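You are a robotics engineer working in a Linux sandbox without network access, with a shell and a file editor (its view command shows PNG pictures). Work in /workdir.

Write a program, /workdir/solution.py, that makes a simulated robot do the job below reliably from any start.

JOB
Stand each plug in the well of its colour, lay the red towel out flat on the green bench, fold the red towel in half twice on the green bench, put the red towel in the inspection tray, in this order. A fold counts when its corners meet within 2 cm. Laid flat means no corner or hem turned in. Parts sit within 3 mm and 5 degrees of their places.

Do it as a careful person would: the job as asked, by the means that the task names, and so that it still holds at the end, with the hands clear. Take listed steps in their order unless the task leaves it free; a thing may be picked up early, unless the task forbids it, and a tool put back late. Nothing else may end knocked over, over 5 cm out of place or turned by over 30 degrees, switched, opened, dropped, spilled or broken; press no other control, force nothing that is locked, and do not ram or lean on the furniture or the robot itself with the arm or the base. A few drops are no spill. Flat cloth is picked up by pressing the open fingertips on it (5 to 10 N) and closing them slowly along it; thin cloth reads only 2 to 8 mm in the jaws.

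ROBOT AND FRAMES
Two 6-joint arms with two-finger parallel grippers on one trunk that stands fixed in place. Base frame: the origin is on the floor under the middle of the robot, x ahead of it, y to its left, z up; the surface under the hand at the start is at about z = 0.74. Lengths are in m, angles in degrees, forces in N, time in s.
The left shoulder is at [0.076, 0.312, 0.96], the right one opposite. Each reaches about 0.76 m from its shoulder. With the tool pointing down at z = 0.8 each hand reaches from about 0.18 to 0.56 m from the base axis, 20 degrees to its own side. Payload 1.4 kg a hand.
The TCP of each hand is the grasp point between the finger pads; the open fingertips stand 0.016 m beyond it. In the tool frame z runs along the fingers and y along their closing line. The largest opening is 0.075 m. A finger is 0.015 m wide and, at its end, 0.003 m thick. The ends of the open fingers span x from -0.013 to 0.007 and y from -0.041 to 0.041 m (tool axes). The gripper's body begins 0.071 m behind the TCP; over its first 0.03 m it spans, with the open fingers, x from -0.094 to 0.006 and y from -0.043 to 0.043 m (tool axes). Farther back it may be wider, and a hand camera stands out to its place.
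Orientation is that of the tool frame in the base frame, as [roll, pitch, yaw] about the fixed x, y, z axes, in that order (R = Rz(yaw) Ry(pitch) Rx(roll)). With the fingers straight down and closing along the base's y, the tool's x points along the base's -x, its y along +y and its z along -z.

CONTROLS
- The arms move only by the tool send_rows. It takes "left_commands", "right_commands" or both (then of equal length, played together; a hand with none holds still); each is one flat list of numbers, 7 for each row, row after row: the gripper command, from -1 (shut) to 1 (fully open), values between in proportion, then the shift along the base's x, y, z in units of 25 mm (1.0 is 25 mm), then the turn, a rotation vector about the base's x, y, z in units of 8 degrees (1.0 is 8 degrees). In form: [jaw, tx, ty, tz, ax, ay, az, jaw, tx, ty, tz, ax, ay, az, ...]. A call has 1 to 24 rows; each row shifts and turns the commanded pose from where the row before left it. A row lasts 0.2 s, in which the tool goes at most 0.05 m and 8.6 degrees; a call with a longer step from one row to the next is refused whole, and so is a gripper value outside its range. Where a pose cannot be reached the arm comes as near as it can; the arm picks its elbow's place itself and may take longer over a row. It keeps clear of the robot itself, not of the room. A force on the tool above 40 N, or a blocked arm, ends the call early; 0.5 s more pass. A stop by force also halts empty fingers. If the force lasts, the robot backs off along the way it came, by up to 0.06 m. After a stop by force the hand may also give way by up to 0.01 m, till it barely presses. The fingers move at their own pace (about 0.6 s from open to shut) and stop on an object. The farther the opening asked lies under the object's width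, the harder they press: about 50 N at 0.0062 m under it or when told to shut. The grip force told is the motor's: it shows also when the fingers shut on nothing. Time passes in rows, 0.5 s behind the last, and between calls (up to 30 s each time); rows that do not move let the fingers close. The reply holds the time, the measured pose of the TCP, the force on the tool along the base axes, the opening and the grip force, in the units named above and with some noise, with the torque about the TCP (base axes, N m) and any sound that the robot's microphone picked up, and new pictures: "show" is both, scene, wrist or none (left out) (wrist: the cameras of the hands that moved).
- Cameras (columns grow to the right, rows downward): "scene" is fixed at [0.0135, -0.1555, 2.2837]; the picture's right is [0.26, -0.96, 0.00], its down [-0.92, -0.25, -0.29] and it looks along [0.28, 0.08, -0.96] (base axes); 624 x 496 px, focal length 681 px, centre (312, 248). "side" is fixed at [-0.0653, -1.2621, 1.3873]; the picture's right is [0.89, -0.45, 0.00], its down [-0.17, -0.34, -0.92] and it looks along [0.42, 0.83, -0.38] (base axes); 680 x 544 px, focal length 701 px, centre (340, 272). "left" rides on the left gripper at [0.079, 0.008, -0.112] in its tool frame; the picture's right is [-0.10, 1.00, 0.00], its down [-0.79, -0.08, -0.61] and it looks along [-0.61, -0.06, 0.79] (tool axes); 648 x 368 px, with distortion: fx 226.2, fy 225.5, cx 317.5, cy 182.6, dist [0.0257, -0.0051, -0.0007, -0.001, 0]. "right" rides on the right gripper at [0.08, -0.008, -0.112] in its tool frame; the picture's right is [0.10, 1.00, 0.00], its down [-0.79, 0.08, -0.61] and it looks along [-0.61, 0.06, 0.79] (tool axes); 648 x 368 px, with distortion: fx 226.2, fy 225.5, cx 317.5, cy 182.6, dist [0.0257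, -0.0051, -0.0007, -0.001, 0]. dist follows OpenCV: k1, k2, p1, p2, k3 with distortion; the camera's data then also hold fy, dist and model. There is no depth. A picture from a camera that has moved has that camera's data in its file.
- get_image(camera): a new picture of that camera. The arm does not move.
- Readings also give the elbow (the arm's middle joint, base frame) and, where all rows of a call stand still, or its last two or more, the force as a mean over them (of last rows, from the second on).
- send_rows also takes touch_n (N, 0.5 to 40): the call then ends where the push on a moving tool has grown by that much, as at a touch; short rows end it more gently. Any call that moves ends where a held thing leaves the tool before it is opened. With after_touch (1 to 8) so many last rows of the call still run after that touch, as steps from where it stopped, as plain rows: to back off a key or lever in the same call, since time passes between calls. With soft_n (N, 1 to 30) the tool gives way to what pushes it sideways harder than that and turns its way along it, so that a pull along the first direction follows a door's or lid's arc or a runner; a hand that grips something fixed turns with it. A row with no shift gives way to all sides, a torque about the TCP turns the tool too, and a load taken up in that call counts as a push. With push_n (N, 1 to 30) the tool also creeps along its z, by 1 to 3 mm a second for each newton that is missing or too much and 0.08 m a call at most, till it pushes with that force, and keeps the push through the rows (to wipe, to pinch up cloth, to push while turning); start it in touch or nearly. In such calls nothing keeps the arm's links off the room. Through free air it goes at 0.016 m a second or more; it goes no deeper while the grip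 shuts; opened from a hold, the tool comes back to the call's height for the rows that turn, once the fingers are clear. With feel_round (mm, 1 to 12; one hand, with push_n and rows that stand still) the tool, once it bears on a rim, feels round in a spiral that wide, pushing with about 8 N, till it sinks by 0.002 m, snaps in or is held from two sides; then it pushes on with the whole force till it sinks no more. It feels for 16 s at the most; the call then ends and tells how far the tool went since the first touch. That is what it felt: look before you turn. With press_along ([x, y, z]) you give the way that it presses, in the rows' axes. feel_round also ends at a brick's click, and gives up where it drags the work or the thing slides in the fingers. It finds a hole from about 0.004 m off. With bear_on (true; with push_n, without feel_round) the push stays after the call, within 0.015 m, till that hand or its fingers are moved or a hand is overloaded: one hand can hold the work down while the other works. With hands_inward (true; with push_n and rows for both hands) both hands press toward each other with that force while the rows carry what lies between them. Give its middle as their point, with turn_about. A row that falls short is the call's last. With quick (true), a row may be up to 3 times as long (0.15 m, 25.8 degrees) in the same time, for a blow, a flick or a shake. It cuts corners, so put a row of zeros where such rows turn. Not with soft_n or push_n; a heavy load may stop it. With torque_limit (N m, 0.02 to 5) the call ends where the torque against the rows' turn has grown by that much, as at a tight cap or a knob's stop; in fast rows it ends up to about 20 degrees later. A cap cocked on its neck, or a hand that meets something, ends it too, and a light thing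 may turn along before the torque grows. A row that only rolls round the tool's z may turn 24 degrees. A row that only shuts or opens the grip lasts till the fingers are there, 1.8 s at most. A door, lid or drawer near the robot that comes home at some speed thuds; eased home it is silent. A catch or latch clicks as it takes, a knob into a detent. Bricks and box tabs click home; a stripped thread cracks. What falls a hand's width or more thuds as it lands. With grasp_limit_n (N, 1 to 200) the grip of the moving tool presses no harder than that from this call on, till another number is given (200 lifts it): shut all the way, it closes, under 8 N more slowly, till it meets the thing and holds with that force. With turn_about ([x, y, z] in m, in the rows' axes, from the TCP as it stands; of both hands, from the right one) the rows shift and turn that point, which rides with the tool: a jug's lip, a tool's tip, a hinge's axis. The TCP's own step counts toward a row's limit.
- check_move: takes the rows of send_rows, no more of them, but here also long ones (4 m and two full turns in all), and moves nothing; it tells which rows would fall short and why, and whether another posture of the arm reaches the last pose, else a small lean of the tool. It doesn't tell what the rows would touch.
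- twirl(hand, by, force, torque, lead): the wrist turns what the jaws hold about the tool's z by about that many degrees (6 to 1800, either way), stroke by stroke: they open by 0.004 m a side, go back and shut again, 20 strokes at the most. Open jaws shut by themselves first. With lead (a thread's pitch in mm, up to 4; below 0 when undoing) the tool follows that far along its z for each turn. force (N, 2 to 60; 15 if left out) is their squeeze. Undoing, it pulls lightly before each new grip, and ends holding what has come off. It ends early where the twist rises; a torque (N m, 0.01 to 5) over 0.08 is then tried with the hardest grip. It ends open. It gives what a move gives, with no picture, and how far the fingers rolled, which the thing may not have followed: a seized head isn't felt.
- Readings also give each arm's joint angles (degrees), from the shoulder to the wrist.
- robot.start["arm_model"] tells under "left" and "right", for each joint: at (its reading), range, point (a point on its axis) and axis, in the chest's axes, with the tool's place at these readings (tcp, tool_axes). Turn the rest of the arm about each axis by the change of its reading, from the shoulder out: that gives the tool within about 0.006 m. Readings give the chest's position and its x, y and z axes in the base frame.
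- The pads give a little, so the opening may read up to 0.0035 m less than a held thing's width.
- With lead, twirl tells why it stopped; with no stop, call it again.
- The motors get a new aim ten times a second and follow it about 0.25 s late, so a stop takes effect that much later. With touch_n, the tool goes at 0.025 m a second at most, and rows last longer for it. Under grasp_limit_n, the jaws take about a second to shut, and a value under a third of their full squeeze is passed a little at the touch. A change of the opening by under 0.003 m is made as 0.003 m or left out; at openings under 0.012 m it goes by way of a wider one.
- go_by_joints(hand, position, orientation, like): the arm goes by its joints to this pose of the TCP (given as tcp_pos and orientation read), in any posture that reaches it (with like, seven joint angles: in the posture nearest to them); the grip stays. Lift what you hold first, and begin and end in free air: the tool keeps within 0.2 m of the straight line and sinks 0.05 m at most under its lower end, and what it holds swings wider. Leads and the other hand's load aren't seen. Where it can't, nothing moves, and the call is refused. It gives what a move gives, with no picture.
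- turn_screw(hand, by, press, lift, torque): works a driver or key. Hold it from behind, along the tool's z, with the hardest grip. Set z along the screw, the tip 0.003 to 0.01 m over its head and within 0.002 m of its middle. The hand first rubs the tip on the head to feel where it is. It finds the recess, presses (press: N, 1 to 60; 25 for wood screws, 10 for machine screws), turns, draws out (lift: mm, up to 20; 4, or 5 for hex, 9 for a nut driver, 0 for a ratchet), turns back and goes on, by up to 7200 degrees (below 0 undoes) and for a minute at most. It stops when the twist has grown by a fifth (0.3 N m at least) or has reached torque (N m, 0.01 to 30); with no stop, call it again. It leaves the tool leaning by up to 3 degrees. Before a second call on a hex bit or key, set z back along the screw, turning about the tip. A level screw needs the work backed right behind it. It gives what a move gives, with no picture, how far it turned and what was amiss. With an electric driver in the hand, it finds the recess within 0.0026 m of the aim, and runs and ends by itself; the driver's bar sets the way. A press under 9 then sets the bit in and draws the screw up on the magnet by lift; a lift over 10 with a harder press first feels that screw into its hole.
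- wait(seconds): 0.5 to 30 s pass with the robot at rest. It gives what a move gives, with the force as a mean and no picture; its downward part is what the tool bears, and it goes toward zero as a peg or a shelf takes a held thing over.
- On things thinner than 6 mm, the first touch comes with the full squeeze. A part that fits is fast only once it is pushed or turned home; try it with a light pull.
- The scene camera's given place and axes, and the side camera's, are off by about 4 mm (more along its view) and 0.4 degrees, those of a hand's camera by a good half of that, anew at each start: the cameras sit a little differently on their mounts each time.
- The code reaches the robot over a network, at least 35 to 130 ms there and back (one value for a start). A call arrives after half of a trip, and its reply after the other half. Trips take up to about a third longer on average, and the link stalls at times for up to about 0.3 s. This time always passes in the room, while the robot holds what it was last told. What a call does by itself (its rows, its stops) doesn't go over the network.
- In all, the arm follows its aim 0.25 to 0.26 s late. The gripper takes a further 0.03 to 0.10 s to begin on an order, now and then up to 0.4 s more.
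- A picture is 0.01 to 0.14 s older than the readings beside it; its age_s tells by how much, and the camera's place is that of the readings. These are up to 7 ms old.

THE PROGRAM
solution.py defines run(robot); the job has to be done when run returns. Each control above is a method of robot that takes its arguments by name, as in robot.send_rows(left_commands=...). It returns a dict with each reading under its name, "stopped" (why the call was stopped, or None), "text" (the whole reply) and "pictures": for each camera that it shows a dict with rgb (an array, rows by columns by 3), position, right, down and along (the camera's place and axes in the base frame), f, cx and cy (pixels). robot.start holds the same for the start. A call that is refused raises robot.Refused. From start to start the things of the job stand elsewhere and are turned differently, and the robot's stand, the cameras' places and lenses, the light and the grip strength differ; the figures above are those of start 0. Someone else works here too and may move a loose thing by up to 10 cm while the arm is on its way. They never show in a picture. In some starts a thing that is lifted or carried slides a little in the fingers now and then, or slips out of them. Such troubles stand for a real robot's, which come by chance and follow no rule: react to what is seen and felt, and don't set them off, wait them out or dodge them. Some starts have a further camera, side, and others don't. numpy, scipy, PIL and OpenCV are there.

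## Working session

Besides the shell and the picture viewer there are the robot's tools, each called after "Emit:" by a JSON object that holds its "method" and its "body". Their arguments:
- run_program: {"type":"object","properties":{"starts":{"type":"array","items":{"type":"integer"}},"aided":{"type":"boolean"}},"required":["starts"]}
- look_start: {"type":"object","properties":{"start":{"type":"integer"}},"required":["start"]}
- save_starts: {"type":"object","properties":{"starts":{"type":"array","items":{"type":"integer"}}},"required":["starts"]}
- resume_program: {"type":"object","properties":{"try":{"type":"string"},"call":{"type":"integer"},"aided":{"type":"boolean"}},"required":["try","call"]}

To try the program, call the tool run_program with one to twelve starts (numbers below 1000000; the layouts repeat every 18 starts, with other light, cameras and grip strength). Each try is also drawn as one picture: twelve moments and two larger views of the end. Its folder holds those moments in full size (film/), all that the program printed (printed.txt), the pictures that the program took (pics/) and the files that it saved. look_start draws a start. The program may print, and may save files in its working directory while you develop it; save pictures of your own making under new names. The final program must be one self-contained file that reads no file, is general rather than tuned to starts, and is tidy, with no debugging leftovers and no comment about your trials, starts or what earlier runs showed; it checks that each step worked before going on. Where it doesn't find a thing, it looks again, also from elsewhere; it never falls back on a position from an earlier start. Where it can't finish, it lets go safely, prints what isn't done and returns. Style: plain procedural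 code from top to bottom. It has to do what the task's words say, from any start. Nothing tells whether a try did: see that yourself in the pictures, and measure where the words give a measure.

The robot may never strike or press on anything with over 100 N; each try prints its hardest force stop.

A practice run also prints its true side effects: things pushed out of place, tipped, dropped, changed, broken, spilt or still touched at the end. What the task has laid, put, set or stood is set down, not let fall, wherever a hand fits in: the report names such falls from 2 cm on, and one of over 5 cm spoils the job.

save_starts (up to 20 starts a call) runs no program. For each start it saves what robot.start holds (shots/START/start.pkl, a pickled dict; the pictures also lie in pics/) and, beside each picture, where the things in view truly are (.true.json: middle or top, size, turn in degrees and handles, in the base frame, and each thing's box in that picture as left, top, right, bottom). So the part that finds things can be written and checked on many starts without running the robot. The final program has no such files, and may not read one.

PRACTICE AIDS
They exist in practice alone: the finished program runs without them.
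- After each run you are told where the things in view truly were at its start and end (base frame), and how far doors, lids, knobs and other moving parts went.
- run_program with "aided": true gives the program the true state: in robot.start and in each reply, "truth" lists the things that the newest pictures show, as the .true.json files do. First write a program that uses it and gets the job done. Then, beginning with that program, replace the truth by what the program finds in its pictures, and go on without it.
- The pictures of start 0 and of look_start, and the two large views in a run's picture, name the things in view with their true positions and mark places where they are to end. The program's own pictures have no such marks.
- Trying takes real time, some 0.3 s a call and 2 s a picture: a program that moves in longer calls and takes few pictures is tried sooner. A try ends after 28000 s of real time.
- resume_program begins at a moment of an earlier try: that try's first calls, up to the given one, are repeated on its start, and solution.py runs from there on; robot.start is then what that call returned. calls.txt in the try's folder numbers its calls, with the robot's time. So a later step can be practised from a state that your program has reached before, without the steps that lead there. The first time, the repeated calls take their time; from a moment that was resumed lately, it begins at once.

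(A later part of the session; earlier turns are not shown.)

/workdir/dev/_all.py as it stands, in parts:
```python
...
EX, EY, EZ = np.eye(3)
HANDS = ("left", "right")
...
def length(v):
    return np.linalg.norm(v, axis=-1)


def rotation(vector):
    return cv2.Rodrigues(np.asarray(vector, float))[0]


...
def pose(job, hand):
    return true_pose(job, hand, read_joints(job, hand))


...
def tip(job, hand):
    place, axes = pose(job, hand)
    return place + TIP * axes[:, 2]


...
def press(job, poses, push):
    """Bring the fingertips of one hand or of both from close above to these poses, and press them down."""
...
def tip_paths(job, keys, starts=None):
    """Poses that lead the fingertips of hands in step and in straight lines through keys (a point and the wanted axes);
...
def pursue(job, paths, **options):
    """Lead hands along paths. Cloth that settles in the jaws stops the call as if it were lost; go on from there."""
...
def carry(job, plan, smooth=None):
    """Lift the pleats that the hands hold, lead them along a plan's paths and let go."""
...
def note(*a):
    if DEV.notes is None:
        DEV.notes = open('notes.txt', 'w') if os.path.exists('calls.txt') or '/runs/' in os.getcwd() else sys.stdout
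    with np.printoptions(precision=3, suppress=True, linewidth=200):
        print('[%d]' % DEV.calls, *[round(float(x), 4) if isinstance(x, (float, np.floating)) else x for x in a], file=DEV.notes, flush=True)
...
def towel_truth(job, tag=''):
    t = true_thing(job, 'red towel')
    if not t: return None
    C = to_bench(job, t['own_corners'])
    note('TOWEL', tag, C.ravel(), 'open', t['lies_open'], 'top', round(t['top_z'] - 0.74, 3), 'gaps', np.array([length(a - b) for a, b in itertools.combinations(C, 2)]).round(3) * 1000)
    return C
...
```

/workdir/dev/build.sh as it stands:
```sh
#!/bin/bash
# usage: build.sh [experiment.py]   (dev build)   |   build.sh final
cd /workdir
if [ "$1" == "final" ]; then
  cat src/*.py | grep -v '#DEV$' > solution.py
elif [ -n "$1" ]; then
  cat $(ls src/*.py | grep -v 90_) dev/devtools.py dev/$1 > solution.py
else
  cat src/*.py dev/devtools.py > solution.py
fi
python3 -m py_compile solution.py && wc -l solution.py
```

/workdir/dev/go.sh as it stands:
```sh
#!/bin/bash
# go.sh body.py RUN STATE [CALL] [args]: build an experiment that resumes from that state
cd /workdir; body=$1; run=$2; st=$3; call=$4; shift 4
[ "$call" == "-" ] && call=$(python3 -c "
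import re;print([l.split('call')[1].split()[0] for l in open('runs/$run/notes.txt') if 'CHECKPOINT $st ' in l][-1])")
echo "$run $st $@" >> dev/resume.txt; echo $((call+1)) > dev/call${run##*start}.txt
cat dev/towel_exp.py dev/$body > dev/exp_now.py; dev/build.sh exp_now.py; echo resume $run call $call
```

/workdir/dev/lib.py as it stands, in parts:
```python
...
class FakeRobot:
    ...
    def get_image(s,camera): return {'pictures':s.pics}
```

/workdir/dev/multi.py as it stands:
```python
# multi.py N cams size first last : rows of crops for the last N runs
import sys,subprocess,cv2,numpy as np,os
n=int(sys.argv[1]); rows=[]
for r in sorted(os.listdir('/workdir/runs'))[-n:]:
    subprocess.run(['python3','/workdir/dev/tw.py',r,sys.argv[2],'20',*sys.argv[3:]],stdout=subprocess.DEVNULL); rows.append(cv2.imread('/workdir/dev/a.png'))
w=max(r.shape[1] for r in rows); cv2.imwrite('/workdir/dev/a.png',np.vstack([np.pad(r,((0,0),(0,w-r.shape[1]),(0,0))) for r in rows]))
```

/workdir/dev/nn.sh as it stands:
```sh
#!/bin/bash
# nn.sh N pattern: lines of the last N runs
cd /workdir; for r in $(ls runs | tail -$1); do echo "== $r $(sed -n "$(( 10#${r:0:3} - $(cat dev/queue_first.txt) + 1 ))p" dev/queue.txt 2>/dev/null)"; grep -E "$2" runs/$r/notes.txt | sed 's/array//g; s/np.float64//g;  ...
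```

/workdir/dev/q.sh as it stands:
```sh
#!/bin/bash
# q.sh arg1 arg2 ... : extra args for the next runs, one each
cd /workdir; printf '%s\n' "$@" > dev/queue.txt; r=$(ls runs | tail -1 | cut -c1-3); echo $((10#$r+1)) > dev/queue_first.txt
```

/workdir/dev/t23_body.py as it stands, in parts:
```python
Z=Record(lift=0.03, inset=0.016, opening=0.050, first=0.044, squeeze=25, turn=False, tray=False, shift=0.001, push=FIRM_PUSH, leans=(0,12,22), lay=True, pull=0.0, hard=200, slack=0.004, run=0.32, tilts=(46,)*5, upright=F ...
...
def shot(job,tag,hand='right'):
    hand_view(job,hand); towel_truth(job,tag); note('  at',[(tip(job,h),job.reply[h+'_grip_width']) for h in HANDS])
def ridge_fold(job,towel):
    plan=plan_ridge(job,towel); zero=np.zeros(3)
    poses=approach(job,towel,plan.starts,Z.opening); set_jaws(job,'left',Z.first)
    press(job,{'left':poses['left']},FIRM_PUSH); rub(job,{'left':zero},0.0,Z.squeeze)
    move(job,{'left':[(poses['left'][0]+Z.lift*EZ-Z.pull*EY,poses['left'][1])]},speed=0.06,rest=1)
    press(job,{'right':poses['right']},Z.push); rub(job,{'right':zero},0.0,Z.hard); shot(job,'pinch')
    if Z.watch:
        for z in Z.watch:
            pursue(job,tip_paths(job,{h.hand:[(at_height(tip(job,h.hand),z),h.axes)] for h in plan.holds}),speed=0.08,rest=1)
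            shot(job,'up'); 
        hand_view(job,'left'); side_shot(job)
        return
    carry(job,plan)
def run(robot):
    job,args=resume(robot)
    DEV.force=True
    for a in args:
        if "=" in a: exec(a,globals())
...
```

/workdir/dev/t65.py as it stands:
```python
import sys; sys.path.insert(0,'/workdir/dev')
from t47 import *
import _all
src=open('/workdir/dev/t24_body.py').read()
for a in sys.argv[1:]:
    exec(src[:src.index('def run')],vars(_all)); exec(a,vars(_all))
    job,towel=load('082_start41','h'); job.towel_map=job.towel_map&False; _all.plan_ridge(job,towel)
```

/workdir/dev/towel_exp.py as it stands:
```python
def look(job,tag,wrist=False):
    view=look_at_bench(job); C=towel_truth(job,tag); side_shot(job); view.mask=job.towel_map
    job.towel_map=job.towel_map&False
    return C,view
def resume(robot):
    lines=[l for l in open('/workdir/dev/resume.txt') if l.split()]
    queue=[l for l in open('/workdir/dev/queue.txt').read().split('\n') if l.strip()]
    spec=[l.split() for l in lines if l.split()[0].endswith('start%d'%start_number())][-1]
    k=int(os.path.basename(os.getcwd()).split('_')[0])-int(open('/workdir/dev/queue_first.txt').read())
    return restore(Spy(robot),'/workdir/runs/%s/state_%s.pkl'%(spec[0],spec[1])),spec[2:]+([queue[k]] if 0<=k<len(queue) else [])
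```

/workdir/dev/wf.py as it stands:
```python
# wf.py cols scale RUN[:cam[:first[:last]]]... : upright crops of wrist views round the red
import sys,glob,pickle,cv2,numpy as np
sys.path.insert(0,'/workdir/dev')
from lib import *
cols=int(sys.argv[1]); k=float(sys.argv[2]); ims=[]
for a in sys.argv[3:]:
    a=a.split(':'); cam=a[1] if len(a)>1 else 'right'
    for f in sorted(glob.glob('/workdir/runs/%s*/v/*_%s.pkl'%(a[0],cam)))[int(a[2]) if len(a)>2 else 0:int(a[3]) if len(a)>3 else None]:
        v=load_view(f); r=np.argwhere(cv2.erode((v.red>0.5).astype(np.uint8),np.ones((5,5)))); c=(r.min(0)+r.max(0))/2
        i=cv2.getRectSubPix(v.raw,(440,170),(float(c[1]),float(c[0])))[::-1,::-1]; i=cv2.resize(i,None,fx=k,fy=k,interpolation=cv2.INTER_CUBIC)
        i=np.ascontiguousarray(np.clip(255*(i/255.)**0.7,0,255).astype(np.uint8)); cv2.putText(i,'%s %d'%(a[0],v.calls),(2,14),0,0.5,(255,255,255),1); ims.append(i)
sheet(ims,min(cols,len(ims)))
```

```bash
cd /workdir; dev/nn.sh 2 "TOWEL (pinch|carr|end)|pinched|carried " | cut -c1-300; python3 dev/wf.py 2 2 103:right:1 104:right:1; cp dev/a.png dev/b.png; python3 dev/multi.py 2 side 130 2 9
```

```text
== 103_start41 Z.splay=20
[250] pinched left [-0.15 .237 .016] F [-2.6, 4.0, 8.5] w .0019 57.2 [-.151 .236 0. ]
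[250] pinched right [-.149 .113 .018] F [-2.0, -3.7, 10.4] w .0077 48.5 [-.149 .114 .002]
[251] TOWEL pinch [ .024 .086 .001 .014 0.08 .001 -.321 .085 .001 -.316 .083 .001] open 0.46 top .017 gaps [ 12. 345. 340. 335. 330. 5.]
[253] carried left [.014 0.24 .202] F [-4.3, 0.8, -0.6] w .0019 56.6 [.021 0.23 .192] -27.9445
[253] carried right [.014 .111 .201] F [-3.9, -0.7, -0.4] w .0025 18.8 [.022 .121 .191] -27.6143
[254] TOWEL carried [ .032 .111 .039 .027 .089 .084 -.006 .089 .031 -.009 .102 .026] open 0.11 top .213 gaps [50. 45. 44. 62. 69. 14.]
[256] carried left [-.281 .237 .028] F [0.2, 0.5, 2.0] w .0019 57.2 [-.276 0.23 .014] -17.8834
[256] carried right [-0.28 .114 .028] F [-1.6, 0.4, 1.3] w .0025 18.6 [-.275 .121 .014] -18.1527
[257] TOWEL carried [-.131 0.12 .004 -.148 .091 0.01 -.186 .091 .011 -.125 .127 .001] open 0.21 top .047 gaps [34. 63. 10. 38. 44. 72.]
[260] TOWEL end [-.131 0.12 .004 -.147 .091 0.01 -.185 .091 .011 -.125 .127 .001] open 0.21 top .047 gaps [34. 62. 10. 38. 43. 71.]
== 104_start41 Z.splay=28;Z.opening=0.052;Z.inset=0.013;Z.fopening=0.036;Z.finset=0.006
[250] pinched left [-.151 .235 .016] F [0.7, 3.1, 11.1] w .0019 55.8 [-.151 .234 0. ]
[250] pinched right [-0.15 .125 .017] F [-2.5, -3.8, 9.6] w .0025 41.7 [-0.15 .126 .001]
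[251] TOWEL pinch [ .018 .085 .001 .012 .081 .001 -.303 .076 .001 -.297 .075 .001] open 0.44 top .029 gaps [ 7. 321. 315. 315. 309. 6.]
[253] carried left [.014 .238 0.2 ] F [-4.8, 0.8, -0.4] w .0019 55.4 [.021 .227 .191] -25.204
[253] carried right [.015 .113 0.2 ] F [-4.5, -0.6, -0.5] w .0025 41.5 [.022 .124 .191] -22.8143
[254] TOWEL carried [.041 .108 .036 .042 .092 .067 0.03 .082 .052 .055 .132 .051] open 0.12 top .212 gaps [35. 32. 32. 22. 45. 56.]
[256] carried left [-.281 .233 .027] F [1.7, -0.3, 1.3] w .0019 55.7 [-.275 .225 .015] -19.9457
[256] carried right [-.279 .116 .028] F [-1.1, 0.9, 2.1] w .0025 41.5 [-.274 .125 .015] -16.8827
[257] TOWEL carried [-.166 .098 .001 -.144 .084 .001 -.215 .068 0.01 -.187 .109 .011] open 0.25 top 0.05 gaps [26. 58. 26. 73. 51. 50.]
[260] TOWEL end [-.172 .096 .001 -.145 .083 .001 -.224 0.07 0.01 -.197 .113 .009] open 0.25 top .044 gaps [30. 59. 31. 81. 61. 51.]
```

View /workdir/dev/b.png

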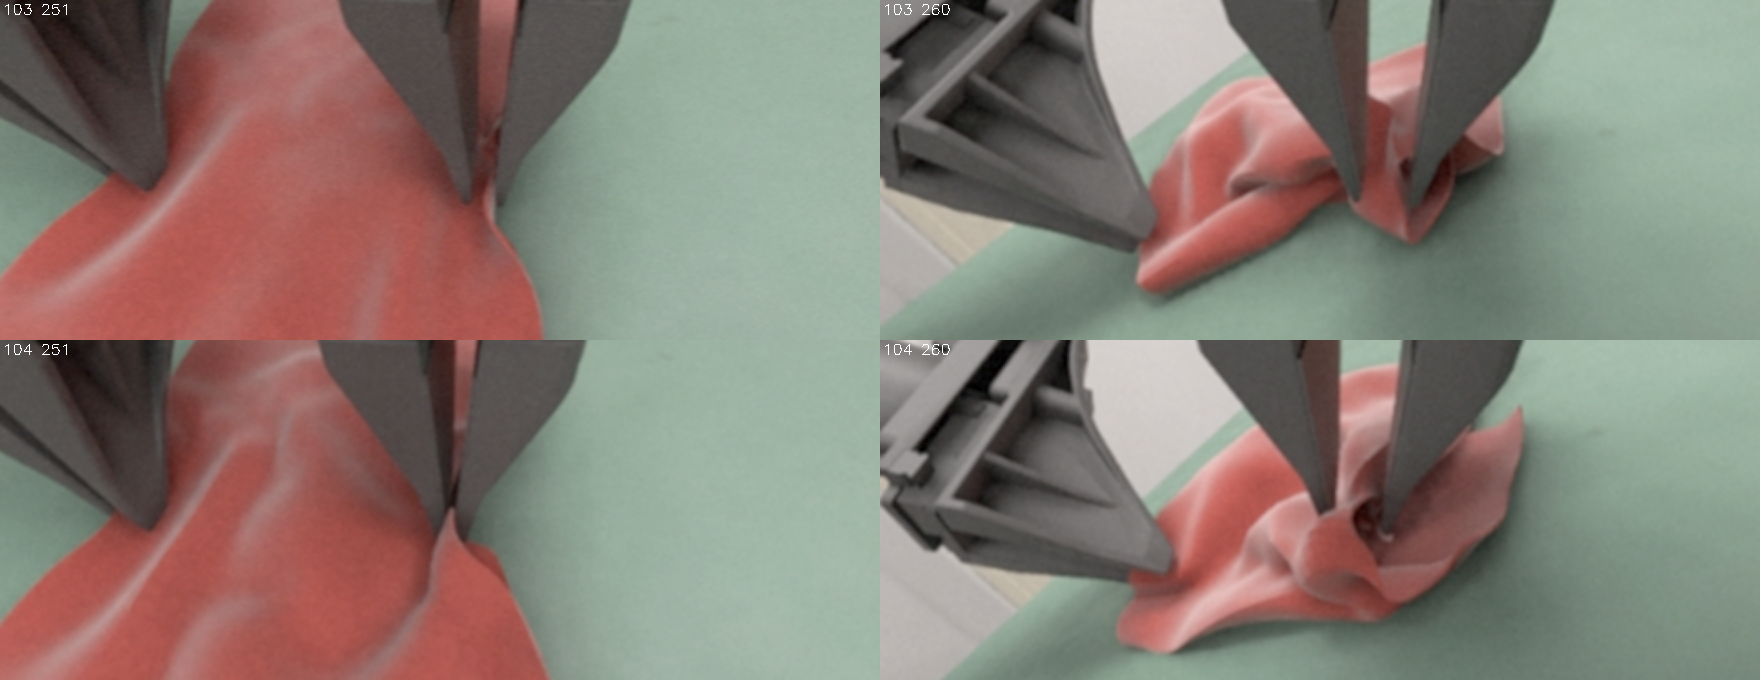

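```bash
cd /workdir; for r in runs/07[4-9]* runs/08[0-3]* runs/09[2-7]*; do echo "== $r $(grep -h "^\[[0-9]*\] Z" $r/notes.txt | cut -c1-230)"; grep -hE "pinched|TOWEL (end|pleat|pinch)" $r/notes.txt | tail -5 | sed 's/F \[[^]]*\]//' | cut -c1-170; done 2>/dev/null | head -120
```

```text
== runs/074_start41 [232] Z {'home': -0.01, 'turn': False, 'lift': True, 'push': 8, 'stage': [0.03, 0.018], 'tray': False} {'opening': 0.044, 'squeeze': 25, 'least': 0.0027, 'most': 0.008, 'inset': 0.013, 'shift': 0.001, 'slack': 0.004, 'lean': 0, 'c
[255] pinched left [-0.164  0.249  0.018]  w 0.0164 0.8  [-0.163  0.24   0.004]
[255] pinched right [-0.158  0.104  0.019]  w 0.0167 1.3  [-0.158  0.112  0.005]
[258] pinched left [-0.163  0.248  0.018]  w 0.0037 26.8  [-0.163  0.24   0.004]
[258] pinched right [-0.158  0.105  0.019]  w 0.0025 23.7  [-0.158  0.113  0.005]
[260] TOWEL pleat [ 0.005  0.098  0.001  0.     0.094  0.002 -0.3    0.073  0.001 -0.307  0.076  0.002] open 0.45 top 0.028 gaps [  6. 306. 313. 301. 308.   8.]
== runs/075_start41 [232] Z {'opening': 0.034, 'depth': 0.023, 'squeeze': 200, 'dip': 0.05, 'creep': 0.6, 'least': 0.0015, 'most': 0.02, 'tilt': 10, 'lean': 45, 'yaw': 45, 'low': 0.018, 'ahead': 0.0, 'wide': 0.04, 'top': 0.1, 'turn': 0, 'tray': False
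[251] pinched left [0.005 0.25  0.016]  w 0.0019 57.0  [0.013 0.242 0.004]
[251] pinched right [0.009 0.116 0.017]  w 0.0019 57.3  [0.016 0.124 0.005]
[252] TOWEL pleat [ 0.03   0.11   0.007  0.014  0.118  0.002 -0.319  0.086  0.001 -0.314  0.085  0.001] open 0.49 top 0.017 gaps [ 19. 350. 345. 335. 330.   5.]
[255] TOWEL pinch [ 0.03   0.11   0.007  0.014  0.118  0.002 -0.319  0.086  0.001 -0.314  0.085  0.001] open 0.49 top 0.017 gaps [ 19. 350. 345. 335. 330.   5.]
== runs/076_start41 [232] Z {'opening': 0.04, 'depth': 0.026, 'squeeze': 200, 'dip': 0.05, 'creep': 0.5, 'least': 0.0015, 'most': 0.02, 'tilt': 30, 'low': 0.022, 'ahead': 0.0, 'wide': 0.045, 'top': 0.11, 'tray': True, 'go': 0.0, 'rows': 2, 'cx': -0.2
[262] pinched left [-0.199  0.336  0.017]  w 0.0025 56.8  [-0.199  0.336  0.001]
[264] TOWEL pinch [-0.136  0.365  0.002 -0.134  0.361  0.007 -0.123  0.008  0.001 -0.121  0.013  0.001] open 0.48 top 0.024 gaps [  7. 357. 352. 353. 348.   5.]
[292] pinched right [-0.212  0.041  0.019]  w 0.0059 9.0  [-0.212  0.042  0.003]
== runs/077_start41 [232] Z {'opening': 0.04, 'depth': 0.026, 'squeeze': 200, 'dip': 0.05, 'creep': 0.5, 'least': 0.0015, 'most': 0.02, 'tilt': 45, 'low': 0.022, 'ahead': 0.0, 'wide': 0.045, 'top': 0.11, 'tray': True, 'go': 0.0, 'rows': 2, 'cx': -0.2
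[268] pinched right [-0.27   0.198  0.019]  w 0.0062 12.8  [-0.27   0.198  0.003]
[270] TOWEL pinch [-0.111  0.224  0.001 -0.109  0.22   0.002 -0.344 -0.015  0.001 -0.339 -0.013  0.001] open 0.36 top 0.032 gaps [  5. 334. 329. 332. 327.   5.]
== runs/078_start41 [213] Z {'opening': 0.04, 'depth': 0.026, 'squeeze': 200, 'dip': 0.05, 'creep': 0.5, 'least': 0.0015, 'most': 0.02, 'tilt': 45, 'low': 0.022, 'ahead': 0.0, 'wide': 0.045, 'top': 0.11, 'tray': True, 'go': 0.0, 'rows': 2, 'cx': -0.2
[246] pinched right [-0.208  0.233  0.018]  w 0.0022 57.1  [-0.204  0.232  0.002]
[248] TOWEL pinch [-0.148  0.262  0.003 -0.144  0.258  0.004 -0.13  -0.096  0.001 -0.129 -0.091  0.001] open 0.48 top 0.023 gaps [  6. 358. 354. 354. 349.   5.]
[273] pinched right [-0.209 -0.057  0.018]  w 0.0025 56.9  [-0.197 -0.056  0.008]
== runs/079_start41 [236] Z {'opening': 0.04, 'depth': 0.026, 'squeeze': 200, 'dip': 0.05, 'creep': 0.5, 'least': 0.0015, 'most': 0.02, 'tilt': 0, 'low': 0.022, 'ahead': 0.0, 'wide': 0.045, 'top': 0.11, 'tray': False, 'go': 0.0, 'rows': 2, 'cx': -0.2
[246] pinched right [-0.207  0.232  0.018]  w 0.0022 57.1  [-0.204  0.232  0.003]
[248] TOWEL pinch [-0.15   0.254  0.013 -0.152  0.251  0.012 -0.13  -0.097  0.001 -0.129 -0.092  0.001] open 0.48 top 0.023 gaps [  4. 352. 347. 349. 344.   5.]
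== runs/080_start41 [236] Z {'opening': 0.04, 'depth': 0.026, 'squeeze': 200, 'dip': 0.05, 'creep': 0.5, 'least': 0.0015, 'most': 0.02, 'tilt': 0, 'low': 0.022, 'ahead': 0.0, 'wide': 0.045, 'top': 0.11, 'tray': False, 'go': 0.0, 'rows': 2, 'cx': -0.2
[249] pinched right [-0.181  0.235  0.018]  w 0.0028 57.6  [-0.175  0.235  0.004]
[251] TOWEL pinch [-0.147  0.262  0.008 -0.136  0.248  0.001 -0.128 -0.091  0.001 -0.127 -0.087  0.001] open 0.49 top 0.026 gaps [ 19. 354. 350. 339. 335.   4.]
== runs/081_start41 [236] Z {'opening': 0.04, 'depth': 0.026, 'squeeze': 200, 'dip': 0.05, 'creep': 0.5, 'least': 0.0015, 'most': 0.02, 'tilt': -20, 'low': 0.022, 'ahead': 0.0, 'wide': 0.045, 'top': 0.11, 'tray': False, 'go': 0.0, 'rows': 2, 'cx': -0
[249] pinched right [-0.183  0.234  0.018]  w 0.0025 57.2  [-0.177  0.233  0.003]
[251] TOWEL pinch [-0.148  0.252  0.009 -0.138  0.249  0.029 -0.128 -0.093  0.001 -0.127 -0.089  0.001] open 0.48 top 0.038 gaps [ 23. 346. 342. 343. 339.   4.]
== runs/082_start41 [213] Z {'opening': 0.036, 'depth': 0.024, 'inset': 0.011, 'squeeze': 200, 'dip': 0.05, 'creep': 0.5, 'tilt': 0, 'low': 0.014, 'ahead': 0.0, 'wide': 0.04, 'top': 0.1, 'tray': False, 'go': 0.0, 'rows': 2, 'cx': -0.22, 'cy': None, '
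[250] pinched right [-0.299  0.105  0.019]  w 0.0019 57.2  [-0.299  0.108  0.003]
[250] pinched left [-0.326  0.238  0.019]  w 0.0022 47.9  [-0.331  0.237  0.003]
[252] TOWEL pinch [ 0.022  0.1    0.001  0.019  0.096  0.001 -0.301  0.094  0.013 -0.305  0.089  0.   ] open 0.48 top 0.019 gaps [  5. 323. 327. 320. 324.  14.]
== runs/083_start41 [235] Z {'opening': 0.05, 'depth': 0.036, 'inset': 0.016, 'squeeze': 25, 'dip': 0.05, 'creep': 0.5, 'tilt': 0, 'low': 0.012, 'ahead': 0.0, 'wide': 0.05, 'tray': False, 'rows': 3, 'shots': True, 'hem_lean': 0, 'slack': 0.003, 'out'
[252] pinched left [-0.284  0.243  0.018]  w 0.0062 17.5  [-0.283  0.231  0.007]
[252] pinched right [-0.284  0.098  0.017]  w 0.0074 9.4  [-0.283  0.097  0.001]
[254] TOWEL pinch [ 0.03   0.092  0.001  0.027  0.087  0.001 -0.285  0.094  0.017 -0.285  0.087  0.011] open 0.46 top 0.025 gaps [  6. 315. 315. 312. 312.   9.]
== runs/092_start41 [235] Z {'lift': 0.03, 'inset': 0.016, 'opening': 0.05, 'first': 0.044, 'squeeze': 25, 'turn': False, 'tray': False, 'shift': 0.001, 'push': 8.0, 'leans': (0, 12, 22), 'lay': True, 'pull': 0.0, 'side': False}
[249] pinched left [-0.142  0.248  0.018]  w 0.0037 22.1  [-0.141  0.239  0.005]
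[258] pinched right [-0.142  0.107  0.019]  w 0.0115 21.1  [-0.142  0.116  0.005]
[259] TOWEL pinch [ 0.015  0.105  0.001  0.01   0.1    0.001 -0.299  0.09   0.001 -0.295  0.088  0.001] open 0.45 top 0.036 gaps [  7. 314. 310. 309. 305.   4.]
== runs/093_start41 [235] Z {'lift': 0.06, 'inset': 0.026, 'opening': 0.06, 'first': 0.044, 'squeeze': 25, 'turn': False, 'tray': False, 'shift': 0.001, 'push': 8.0, 'leans': (0, 12, 22), 'lay': True, 'pull': 0.0, 'side': False}
[248] pinched left [-0.142  0.248  0.018]  w 0.0034 25.8  [-0.142  0.24   0.005]
[258] pinched right [-0.141  0.118  0.018]  w 0.0102 24.4  [-0.141  0.128  0.006]
[259] TOWEL pinch [ 0.001  0.115  0.001 -0.004  0.111  0.001 -0.284  0.1    0.001 -0.279  0.099  0.001] open 0.41 top 0.066 gaps [  6. 285. 280. 280. 275.   5.]
== runs/094_start41 [235] Z {'lift': 0.05, 'inset': 0.016, 'opening': 0.05, 'first': 0.044, 'squeeze': 25, 'turn': False, 'tray': False, 'shift': 0.001, 'push': 8.0, 'leans': (0, 12, 22), 'lay': True, 'pull': 0.02, 'side': False}
[251] pinched left [-0.142  0.249  0.018]  w 0.0034 26.3  [-0.142  0.241  0.004]
[261] pinched right [-0.141  0.109  0.019]  w 0.0112 22.0  [-0.141  0.117  0.005]
[262] TOWEL pinch [ 0.017  0.103  0.001  0.012  0.099  0.001 -0.299  0.09   0.001 -0.295  0.089  0.001] open 0.42 top 0.056 gaps [  6. 316. 312. 311. 307.   4.]
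== runs/095_start41 [235] Z {'lift': 0.03, 'inset': 0.016, 'opening': 0.05, 'first': 0.044, 'squeeze': 25, 'turn': False, 'tray': False, 'shift': 0.001, 'push': 8.0, 'leans': (0, 12, 22), 'lay': True, 'pull': 0.0, 'hard': 200}
[248] pinched left [-0.141  0.248  0.018]  w 0.0034 26.5  [-0.141  0.239  0.004]
[256] pinched right [-0.141  0.106  0.018]  w 0.0037 57.0  [-0.141  0.115  0.005]
[257] TOWEL pinch [ 0.013  0.102  0.001  0.007  0.097  0.001 -0.3    0.093  0.001 -0.296  0.091  0.001] open 0.45 top 0.036 gaps [  8. 313. 309. 307. 303.   4.]
[266] TOWEL end [-0.11   0.087  0.01  -0.133  0.077  0.004 -0.116  0.089  0.005 -0.111  0.092  0.006] open 0.27 top 0.021 gaps [26.  8.  6. 21. 27.  6.]
== runs/096_start41 [235] Z {'lift': 0.02, 'inset': 0.016, 'opening': 0.062, 'first': 0.044, 'squeeze': 25, 'turn': False, 'tray': False, 'shift': -0.002, 'push': 8.0, 'leans': (0, 12, 22), 'lay': True, 'pull': 0.0, 'hard': 200}
[249] pinched left [-0.143  0.248  0.018]  w 0.0034 26.3  [-0.143  0.239  0.004]
[255] pinched right [-0.144  0.108  0.019]  w 0.0043 14.4  [-0.143  0.116  0.005]
[256] TOWEL pinch [ 0.008  0.099  0.001  0.001  0.095  0.001 -0.287  0.076  0.001 -0.283  0.075  0.001] open 0.44 top 0.03 gaps [  8. 296. 292. 289. 285.   4.]
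[265] TOWEL end [-0.112  0.085  0.008 -0.131  0.077  0.006 -0.13   0.074  0.003 -0.125  0.076  0.003] open 0.27 top 0.018 gaps [21. 22. 17.  4.  7.  5.]
== runs/097_start41 [235] Z {'lift': 0.05, 'inset': 0.016, 'opening': 0.04, 'first': 0.044, 'squeeze': 25, 'turn': False, 'tray': False, 'shift': -0.002, 'push': 8.0, 'leans': (0, 12, 22), 'lay': True, 'pull': 0.02, 'hard': 200}
[251] pinched left [-0.144  0.248  0.018]  w 0.0034 25.2  [-0.144  0.239  0.004]
[257] pinched right [-0.141  0.11   0.019]  w 0.0025 57.0  [-0.14   0.119  0.005]
[258] TOWEL pinch [ 0.009  0.104  0.001  0.004  0.1    0.002 -0.302  0.088  0.001 -0.298  0.087  0.001] open 0.43 top 0.054 gaps [  6. 311. 307. 306. 302.   4.]
[267] TOWEL end [-0.118  0.069  0.007 -0.13   0.066  0.007 -0.126  0.066  0.004 -0.122  0.069  0.004] open 0.26 top 0.03 gaps [12.  9.  5.  5.  9.  5.]
```

```bash
cd /workdir; for r in runs/072*; do echo "== $r"; grep -hE -A14 "FOLD 0" $r/notes.txt | grep -E "pinched|TOWEL look" | head -3 | sed 's/F \[[^]]*\]//' | cut -c1-170; done; ls runs | sed -n '/^06[5-9]/,/^074/p' | tr '\n' ' '
```

```text
== runs/072_start54
== runs/072_start55
== runs/072_start56
== runs/072_start57
[220] pinched left [-0.159  0.215  0.017]  w 0.0025 26.9  [-0.159  0.215  0.001]
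[220] pinched right [-0.152 -0.119  0.016]  w 0.0025 27.2  [-0.152 -0.119  0.   ]
== runs/072_start58
== runs/072_start60
[208] pinched left [-0.149  0.239  0.017]  w 0.0024 28.2  [-0.149  0.24   0.001]
[208] pinched right [-0.149 -0.09   0.019]  w 0.0026 27.9  [-0.149 -0.091  0.003]
== runs/072_start61
[175] pinched left [-0.174  0.201  0.016]  w 0.0025 26.8  [-0.174  0.2    0.   ]
[175] pinched right [-0.183 -0.115  0.014]  w 0.0022 26.8  [-0.183 -0.111 -0.001]
== runs/072_start62
== runs/072_start64
== runs/072_start65
[202] pinched left [-0.148  0.231  0.017]  w 0.0025 23.9  [-0.148  0.231  0.001]
[202] pinched right [-0.152 -0.101  0.017]  w 0.0025 24.1  [-0.152 -0.101  0.001]
== runs/072_start68
== runs/072_start71
065_start36 065_start38 065_start40 065_start41 065_start42 065_start43 065_start44 065_start45 065_start47 065_start48 065_start50 065_start53 066_start41 067_start41 068_start41 069_start41 070_start41 071_start41 072_start54 072_start55 072_start56 072_start57 072_start58 072_start60 072_start61 072_start62 072_start64 072_start65 072_start68 072_start71 073_start41 074_start41 
```

```bash
cd /workdir; python3 - <<'E'
s=open('dev/t23_body.py').read()
s=s.replace("    press(job,{'right':poses['right']},Z.push)","    shot(job,'ridge')\n    press(job,{'right':poses['right']},Z.push)")
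open('dev/t23_body.py','w').write(s)
E
sed -i 's/t24_body/t23_body/' dev/t65.py
A="Z.opening=0.042;Z.hard=25;Z.lift=0.05;Z.pull=0.008;Z.inset=0.028;Z.shift=-0.001"; B="Z.opening=0.042;Z.hard=25;Z.lift=0.035;Z.pull=0.012;Z.inset=0.018;Z.shift=-0.001;Z.slack=0.008"
python3 dev/t65.py "$A" "$B" | sed 's/array//g' | cut -c1-200; dev/go.sh t23_body.py 082_start41 h 234 ""; dev/q.sh "$A" "$B"
```

```text
[0] PLAN (np.float64(9.023795211378928), [(([-0.146,  0.25 ,  0.   ]), -90, 30), (([-0.147,  0.117,  0.   ]), 90, 38)], [(([-0.123,  0.123,  0.19 ]), 4), (([-0.028,  0.119,  0.19 ]), 22), (([0.043, 0.
[0] PLAN (np.float64(7.612777766886868), [(([-0.146,  0.25 ,  0.   ]), -90, 38), (([-0.147,  0.107,  0.   ]), 90, 22)], [(([-0.123,  0.116,  0.19 ]), 5), (([-0.028,  0.114,  0.19 ]), 26), (([0.043, 0.
2593 solution.py
resume 082_start41 call 234
```

Emit:
{"method": "resume_program", "body": {"try": "082_start41", "call": 234, "aided": true}}

```text
start 41: the program ran to its end; ended at 491 s after 31 calls; force stops 0; side effects: kt white on the floor; kt yellow on the floor; kt orange on the floor; kt green on the floor; kt blue on the floor; kt black on the floor; picture: runs/105_start41/film.png
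truly, at the start (base frame, m): white setting plug middle [0.359, 0.187, 0.768], turned -33.0 degrees; yellow setting plug middle [0.316, 0.2, 0.768], turned -112.0 degrees; orange setting plug middle [0.542, 0.149, 0.768], turned 27.0 degrees; green setting plug middle [0.463, 0.13, 0.768], turned -95.0 degrees; blue setting plug middle [0.477, 0.247, 0.768], turned -91.0 degrees; black setting plug middle [0.356, 0.131, 0.768], turned -125.0 degrees; red towel middle [0.462, -0.087, 0.76], its own corners [[0.484, -0.096, 0.741], [0.523, -0.2, 0.755], [0.392, -0.033, 0.741], [0.467, 0.024, 0.741]], 21% lying open; green bench top [0.598, -0.18, 0.74], turned -90.0 degrees; inspection tray top [0.497, -0.47, 0.744], turned -90.0 degrees; inspection tray middle [0.458, -0.47, 0.752], turned -90.0 degrees
truly, at the end (base frame, m): white setting plug middle [0.026, 0.76, 0.009], turned -1.0 degrees; yellow setting plug middle [0.302, 0.302, 0.01], turned 57.0 degrees; green setting plug middle [0.081, 0.516, 0.012], turned 130.0 degrees; blue setting plug middle [0.218, 1.214, 0.013], turned -37.0 degrees; red towel middle [0.398, -0.017, 0.745], its own corners [[0.485, -0.104, 0.75], [0.457, -0.112, 0.745], [0.474, -0.108, 0.746], [0.483, -0.1, 0.744]], 26% lying open; green bench top [0.598, -0.18, 0.74], turned -90.0 degrees; inspection tray top [0.497, -0.47, 0.744], turned -90.0 degrees; inspection tray middle [0.458, -0.47, 0.752], turned -90.0 degrees
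```

Emit:
{"method": "resume_program", "body": {"try": "082_start41", "call": 234, "aided": true}}

```text
start 41: the program ran to its end; ended at 487 s after 33 calls; force stops 0; side effects: kt white on the floor; kt yellow on the floor; kt orange on the floor; kt green on the floor; kt blue on the floor; kt black on the floor; picture: runs/106_start41/film.png
truly, at the start (base frame, m): white setting plug middle [0.359, 0.187, 0.768], turned -33.0 degrees; yellow setting plug middle [0.316, 0.2, 0.768], turned -112.0 degrees; orange setting plug middle [0.542, 0.149, 0.768], turned 27.0 degrees; green setting plug middle [0.463, 0.13, 0.768], turned -95.0 degrees; blue setting plug middle [0.477, 0.247, 0.768], turned -91.0 degrees; black setting plug middle [0.356, 0.131, 0.768], turned -125.0 degrees; red towel middle [0.462, -0.087, 0.76], its own corners [[0.484, -0.096, 0.741], [0.523, -0.2, 0.755], [0.392, -0.033, 0.741], [0.467, 0.024, 0.741]], 21% lying open; green bench top [0.598, -0.18, 0.74], turned -90.0 degrees; inspection tray top [0.497, -0.47, 0.744], turned -90.0 degrees; inspection tray middle [0.458, -0.47, 0.752], turned -90.0 degrees
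truly, at the end (base frame, m): white setting plug middle [0.026, 0.76, 0.009], turned -1.0 degrees; yellow setting plug middle [0.302, 0.302, 0.01], turned 57.0 degrees; green setting plug middle [0.081, 0.516, 0.012], turned 130.0 degrees; blue setting plug middle [0.218, 1.214, 0.013], turned -37.0 degrees; black setting plug middle [0.153, 0.713, 0.013], turned -10.0 degrees; red towel middle [0.413, 0.0, 0.746], its own corners [[0.538, -0.014, 0.745], [0.481, -0.096, 0.741], [0.477, -0.111, 0.749], [0.448, 0.007, 0.741]], 30% lying open; green bench top [0.598, -0.18, 0.74], turned -90.0 degrees; inspection tray top [0.497, -0.47, 0.744], turned -90.0 degrees; inspection tray middle [0.458, -0.47, 0.752], turned -90.0 degrees
```

```bash
cd /workdir; dev/nn.sh 2 "TOWEL (ridge|pinch|carr|end)|pinched|carried right" | cut -c1-300; python3 dev/wf.py 3 1.5 105:right:1 106:right:1
```

```text
== 105_start41 Z.opening=0.042;Z.hard=25;Z.lift=0.05;Z.pull=0.008;Z.inset=0.028;Z.shift=-0.001
[248] pinched left [-.142 .247 .018] F [0.5, 0.1, 10.0] w .0034 26.3 [-.142 .239 .004]
[250] TOWEL ridge [ .024 .116 .001 .023 .112 .001 -.319 .102 .001 -.314 0.1 .001] open 0.46 top .053 gaps [ 4. 343. 338. 342. 337. 5.]
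[255] pinched right [-0.14 .121 .018] F [0.5, -1.0, 11.8] w .0037 26.0 [-0.14 .132 .005]
[256] TOWEL pinch [ .016 .114 .002 .005 .108 .002 -.299 .095 .001 -.295 .093 .001] open 0.43 top .054 gaps [ 13. 316. 312. 304. 300. 4.]
[258] carried right [.026 .106 .189] F [-0.6, -0.1, 0.6] w .0034 24.7 [.035 .115 0.18 ] -35.219
[259] TOWEL carried [.048 .086 .016 .045 .077 .041 .037 .083 .018 .045 0.09 .015] open 0.08 top 0.2 gaps [27. 12. 5. 25. 29. 11.]
[261] carried right [-.282 .118 .025] F [0.2, 1.2, -0.3] w .0034 24.8 [-.274 .126 .014] -29.0005
[262] TOWEL carried [-.114 .075 .011 -.142 .068 .004 -.124 .072 .006 -.116 .079 .004] open 0.25 top .029 gaps [30. 12. 8. 19. 28. 11.]
[265] TOWEL end [-.113 .076 0.01 -.141 .068 .005 -.124 .072 .006 -.115 0.08 .004] open 0.26 top .027 gaps [30. 12. 7. 17. 29. 12.]
== 106_start41 Z.opening=0.042;Z.hard=25;Z.lift=0.035;Z.pull=0.012;Z.inset=0.018;Z.shift=-0.001;Z.slack=0.008
[249] pinched left [-.141 .247 .017] F [0.4, 1.5, 10.7] w .0034 25.6 [-.141 .237 .005]
[251] TOWEL ridge [ .028 0.11 .001 .027 .105 .001 -.321 .099 .001 -.317 .097 .001] open 0.48 top .037 gaps [ 5. 349. 345. 348. 344. 4.]
[257] pinched right [-.144 .109 .019] F [0.7, 0.5, 9.7] w .0025 24.9 [-.144 .115 .004]
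[258] TOWEL pinch [ .023 .107 .001 .012 .099 .001 -.307 .091 .001 -0.31 .093 .002] open 0.46 top .038 gaps [ 14. 330. 333. 319. 322. 4.]
[260] carried right [.028 .107 .195] F [-0.4, 0.0, 0.9] w .0022 23.8 [.039 .113 .184] -41.554
[261] TOWEL carried [ .025 .145 .002 .052 .089 .033 .043 .099 .017 -0.02 .207 .001] open 0.11 top .197 gaps [ 69. 52. 77. 21. 142. 126.]
[263] carried right [-.282 .109 .023] F [0.9, -0.2, -1.9] w .0022 24.1 [-.273 .115 .011] -35.7712
[264] TOWEL carried [-.061 .166 .005 -.118 .084 .002 -.122 .069 .009 -0.15 .187 .001] open 0.29 top 0.03 gaps [100. 115. 92. 17. 108. 122.]
[267] TOWEL end [-0.06 .166 .005 -.117 .084 .001 -.121 .069 .009 -0.15 .187 .001] open 0.3 top 0.03 gaps [100. 115. 93. 17. 108. 122.]
```

View /workdir/dev/a.png

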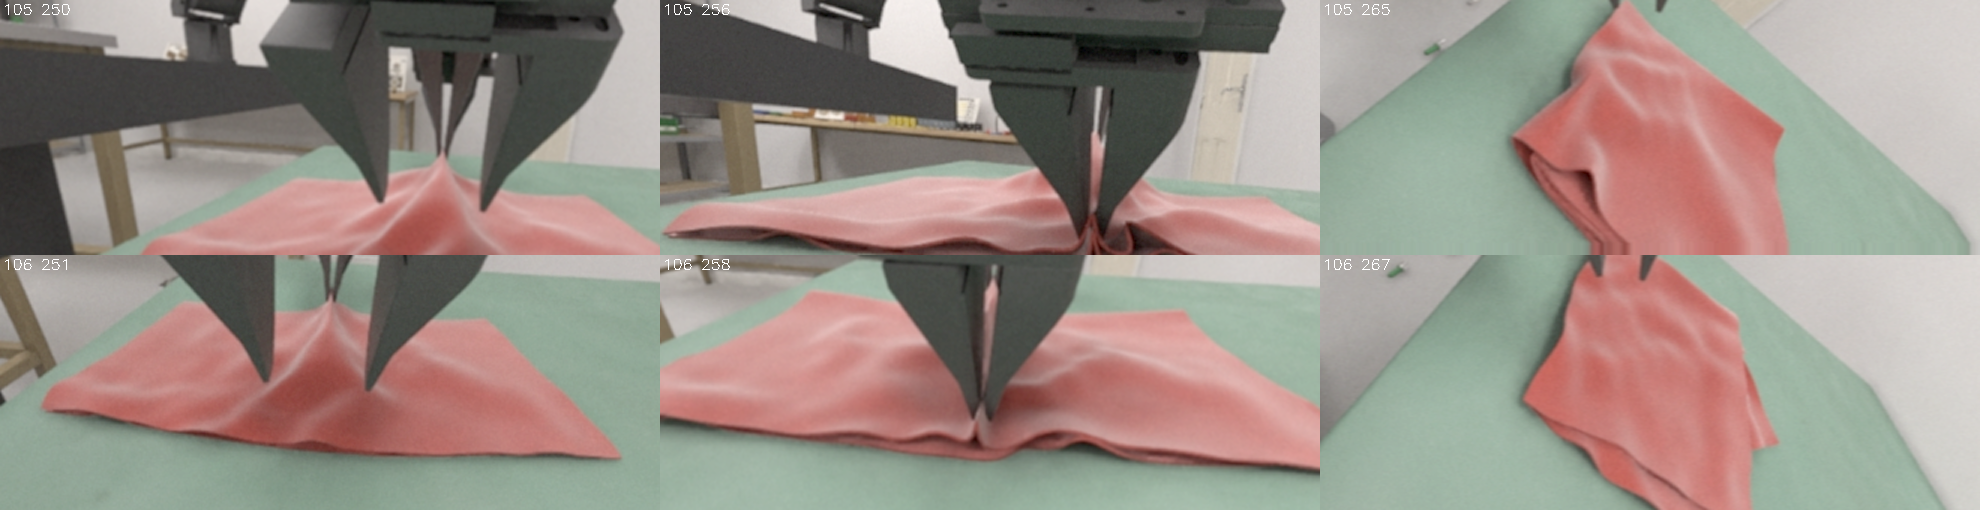

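```bash
cd /workdir; python3 - <<'E'
s=open('dev/t23_body.py').read()
a=s.index("    if Z.watch:\n"); b=s.index("    carry(job,plan)\ndef run")
s=s[:a]+'''    if Z.watch:
        base={h.hand:plan.keys[h.hand][1] for h in plan.holds}
        pursue(job,tip_paths(job,{h:plan.keys[h][:2] for h in HANDS}),speed=0.08,rest=3); hung(job,'base')
        for tag,apart,up,rr,rl,yaw in Z.watch:
            keys={'left':[(base['left'][0]+apart/2*EY,rotation(EX*np.radians(rl))@base['left'][1])],
                  'right':[(base['right'][0]-apart/2*EY+up*EZ,rotation(EZ*np.radians(yaw))@rotation(EX*np.radians(rr))@base['right'][1])]}
            paths=tip_paths(job,keys)
            if not paths: note('SKIP',tag); continue
            pursue(job,paths,speed=0.08,rest=3); hung(job,tag)
        return
'''+s[b:]
s=s.replace("def ridge_fold(",'''def hung(job,tag):
    job.robot.get_image(camera='side'); C=towel_truth(job,tag); t=tip(job,'right')
    note('  HUNG',tag,length(C-t)*1000,'tips',t,tip(job,'left'),[np.degrees(np.arcsin(pose(job,h)[1][1,2])).round() for h in HANDS],[job.reply[h+'_force'][1] for h in HANDS],[job.reply[h+'_grip_width'] for h in HANDS])
def ridge_fold(''')
open('dev/t23_body.py','w').write(s)
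E
A="Z.opening=0.042;Z.hard=25;Z.lift=0.05;Z.pull=0.008;Z.inset=0.028;Z.shift=-0.001;Z.watch=[('up15',0,0,-15,-10,0),('up28',0,0,-28,-20,0),('down15',0,0,15,0,0),('yaw+',0,0,0,0,15),('yaw-',0,0,0,0,-15),('high',0,0.025,0,0,0),('low',0,-0.025,0,0,0),('t8',0.008,0,0,0,0),('t16',0.016,0,0,0,0),('t24',0.024,0,0,0,0),('back',0,0,0,0,0)]"
dev/go.sh t23_body.py 082_start41 h 234 ""; dev/q.sh "$A"
```

```text
2600 solution.py
resume 082_start41 call 234
```

Emit:
{"method": "resume_program", "body": {"try": "082_start41", "call": 234, "aided": true}}

```text
start 41: the program ran to its end; ended at 496 s after 48 calls; force stops 0; side effects: kt white on the floor; kt yellow on the floor; kt orange on the floor; kt green on the floor; kt blue on the floor; kt black on the floor; picture: runs/107_start41/film.png
truly, at the start (base frame, m): white setting plug middle [0.359, 0.187, 0.768], turned -33.0 degrees; yellow setting plug middle [0.316, 0.2, 0.768], turned -112.0 degrees; orange setting plug middle [0.542, 0.149, 0.768], turned 27.0 degrees; green setting plug middle [0.463, 0.13, 0.768], turned -95.0 degrees; blue setting plug middle [0.477, 0.247, 0.768], turned -91.0 degrees; black setting plug middle [0.356, 0.131, 0.768], turned -125.0 degrees; red towel middle [0.462, -0.087, 0.76], its own corners [[0.484, -0.096, 0.741], [0.523, -0.2, 0.755], [0.392, -0.033, 0.741], [0.467, 0.024, 0.741]], 21% lying open; green bench top [0.598, -0.18, 0.74], turned -90.0 degrees; inspection tray top [0.497, -0.47, 0.744], turned -90.0 degrees; inspection tray middle [0.458, -0.47, 0.752], turned -90.0 degrees
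truly, at the end (base frame, m): yellow setting plug middle [0.302, 0.302, 0.01], turned 57.0 degrees; blue setting plug middle [0.218, 1.214, 0.013], turned -37.0 degrees; red towel middle [0.452, -0.013, 0.852], its own corners [[0.463, -0.096, 0.766], [0.463, -0.103, 0.783], [0.457, -0.105, 0.778], [0.46, -0.093, 0.765]], 6% lying open; green bench top [0.598, -0.18, 0.74], turned -90.0 degrees; inspection tray top [0.497, -0.47, 0.744], turned -90.0 degrees; inspection leaflet middle [0.795, -0.274, 0.873], turned -98.0 degrees; inspection tray middle [0.458, -0.47, 0.752], turned -90.0 degrees
```

```bash
cd /workdir; dev/nn.sh 1 "TOWEL|pinched|HUNG|SKIP" | sed 's/np.float64//g' | cut -c1-300; python3 dev/tw.py 107_start41 side 6 110 2 14 >/dev/null
```

```text
== 107_start41 Z.opening=0.042;Z.hard=25;Z.lift=0.05;Z.pull=0.008;Z.inset=0.028;Z.shift=-0.001;Z.watch=[('up15',0,0,-15,-10,0),('up28',0,0,-28,-20,0),('down15',0,0,15,0,0),('yaw+',0,0,0,0,15),('yaw-',0,0,0,0,-15),('high',0,0.025,0,0,0),('low',0,-0.025,0,0,0),('t8',0.008,0,0,0,0),('t16',0.016,0,0,0,0
[236] TOWEL look [ .031 .093 .001 .029 .088 .001 -.323 .088 .001 -.318 .086 .001] open 0.5 top 0.01 gaps [ 5. 354. 349. 352. 347. 5.]
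[251] pinched left [-.143 .249 .018] F [-2.4, 1.7, 11.2] w .0034 25.9 [-.143 .241 .004]
[253] TOWEL ridge [ .025 .114 .001 .023 0.11 .002 -.319 .104 .001 -.315 .102 .001] open 0.47 top .053 gaps [ 5. 344. 340. 342. 338. 4.]
[257] pinched right [-.142 .121 .018] F [-1.5, -0.7, 8.2] w .0037 23.7 [-.141 .131 .006]
[258] TOWEL pinch [ .014 0.11 .001 .006 .105 .002 -0.3 .097 .001 -.297 .096 .001] open 0.43 top .054 gaps [ 9. 314. 311. 306. 303. 3.]
[260] TOWEL base [-0.14 .091 .014 -.141 .085 .028 -.159 .077 .032 -.142 .095 .014] open 0.06 top .201 gaps [15. 30. 4. 20. 17. 31.]
[260] HUNG base [166.983 154.237 152.061 166.298] tips [-.151 .116 .179] [-.146 .242 0.19 ] [(-30.0), (36.0)] [-0.8, -0.3] [.0034, .0034]
[262] TOWEL up15 [-.126 .075 .036 -.128 .071 0.05 -.143 .064 .055 -.129 0.08 .035] open 0.08 top .215 gaps [15. 28. 6. 17. 18. 29.]
[262] HUNG up15 [164.906 152.771 149.552 164.098] tips [-.147 .123 .192] [-.147 .245 0.19 ] [(-39.0), (23.0)] [-1.2, -1.8] [.0034, .0034]
[264] TOWEL up28 [-.125 .074 .039 -.127 .069 .054 -.144 .062 0.06 -.129 .081 .038] open 0.08 top .214 gaps [16. 31. 8. 19. 20. 33.]
[264] HUNG up28 [160.59 148.069 144.144 159.018] tips [-.146 .124 0.19 ] [-.147 .242 .189] [(-50.0), (12.0)] [-1.2, 0.2] [.0034, .0034]
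[266] TOWEL down15 [-.141 .096 .019 -.137 .096 .038 -.152 .088 .029 -.145 0.1 .019] open 0.07 top .205 gaps [19. 17. 6. 19. 21. 17.]
[266] HUNG down15 [17.336 151.789 161.868 169.703] tips [-.147 .121 .187] [-.145 .239 .193] [(-31.0), (52.0)] [1.5, 0.2] [.0034, .0034]
[268] TOWEL yaw+ [-.123 .084 .029 -.122 .086 .048 -.125 .078 0.04 -.129 .087 .028] open 0.07 top .211 gaps [19. 13. 7. 12. 21. 16.]
[268] HUNG yaw+ [171.519 153.009 162.419 171.043] tips [-.146 .127 .193] [-.148 .244 .187] [(-30.0), (37.0)] [-1.4, 0.6] [.0034, .0034]
[270] TOWEL yaw- [-.142 .088 .022 -.143 .083 .039 -.145 0.08 .035 -.145 .092 .022] open 0.07 top .206 gaps [18. 16. 5. 5. 19. 18.]
[270] HUNG yaw- [169.896 154.54 159.149 169.021] tips [-.148 .124 .188] [-.145 .241 .193] [(-30.0), (37.0)] [1.6, 0.7] [.0034, .0034]
[272] TOWEL high [-.134 0.07 .056 -.131 .074 .074 -.136 .061 .066 -.139 .073 .056] open 0.08 top .236 gaps [19. 14. 6. 16. 20. 16.]
[272] HUNG high [17.416 152.371 164.046 169.25 ] tips [-.145 .123 .218] [-.148 .242 .189] [(-30.0), (38.0)] [-0.9, 0.0] [.0034, .0034]
[274] TOWEL low [-.135 .111 .001 -.138 .103 .014 -.151 .095 .016 -.138 .115 .001] open 0.07 top .201 gaps [16. 27. 5. 15. 18. 28.]
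[274] HUNG low [165.132 152.847 151.888 164.682] tips [-.148 .123 .165] [-.146 .243 0.19 ] [(-30.0), (38.0)] [-0.2, -0.1] [.0034, .0034]
[276] TOWEL t8 [-.136 .087 .021 -.136 .081 .038 -.143 .078 .033 -.139 .091 0.02 ] open 0.06 top .205 gaps [18. 17. 5. 9. 21. 19.]
[276] HUNG t8 [169.354 154.189 159.517 169.445] tips [-.146 .121 .187] [-.146 .246 .189] [(-30.0), (38.0)] [-0.2, -0.7] [.0034, .0034]
[278] TOWEL t16 [-.137 .085 .025 -.136 .079 .043 -.144 .076 .037 -.141 .088 .024] open 0.06 top .209 gaps [19. 17. 5. 10. 22. 18.]
[278] HUNG t16 [169.648 153.592 159.844 169.887] tips [-.146 .119 .191] [-.147 .249 0.19 ] [(-30.0), (38.0)] [-3.0, 2.6] [.0034, .0034]
[280] TOWEL t24 [-.139 .086 .025 -.138 .079 .043 -.146 .078 .037 -.142 0.09 .024] open 0.06 top .209 gaps [19. 16. 5. 10. 22. 18.]
[280] HUNG t24 [169.342 153.266 159.063 169.553] tips [-.147 .116 .191] [-.145 0.25 .193] [(-31.0), (40.0)] [-4.0, 4.1] [.0034, .0037]
[282] TOWEL back [-.135 .084 .026 -.135 .077 .043 -.141 .075 .038 -.138 .087 .025] open 0.06 top .209 gaps [18. 16. 4. 8. 21. 18.]
[282] HUNG back [168.561 153.794 158.821 168.764] tips [-.146 .119 0.19 ] [-.146 .248 .189] [(-29.0), (37.0)] [-0.1, -0.1] [.0034, .0034]
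```

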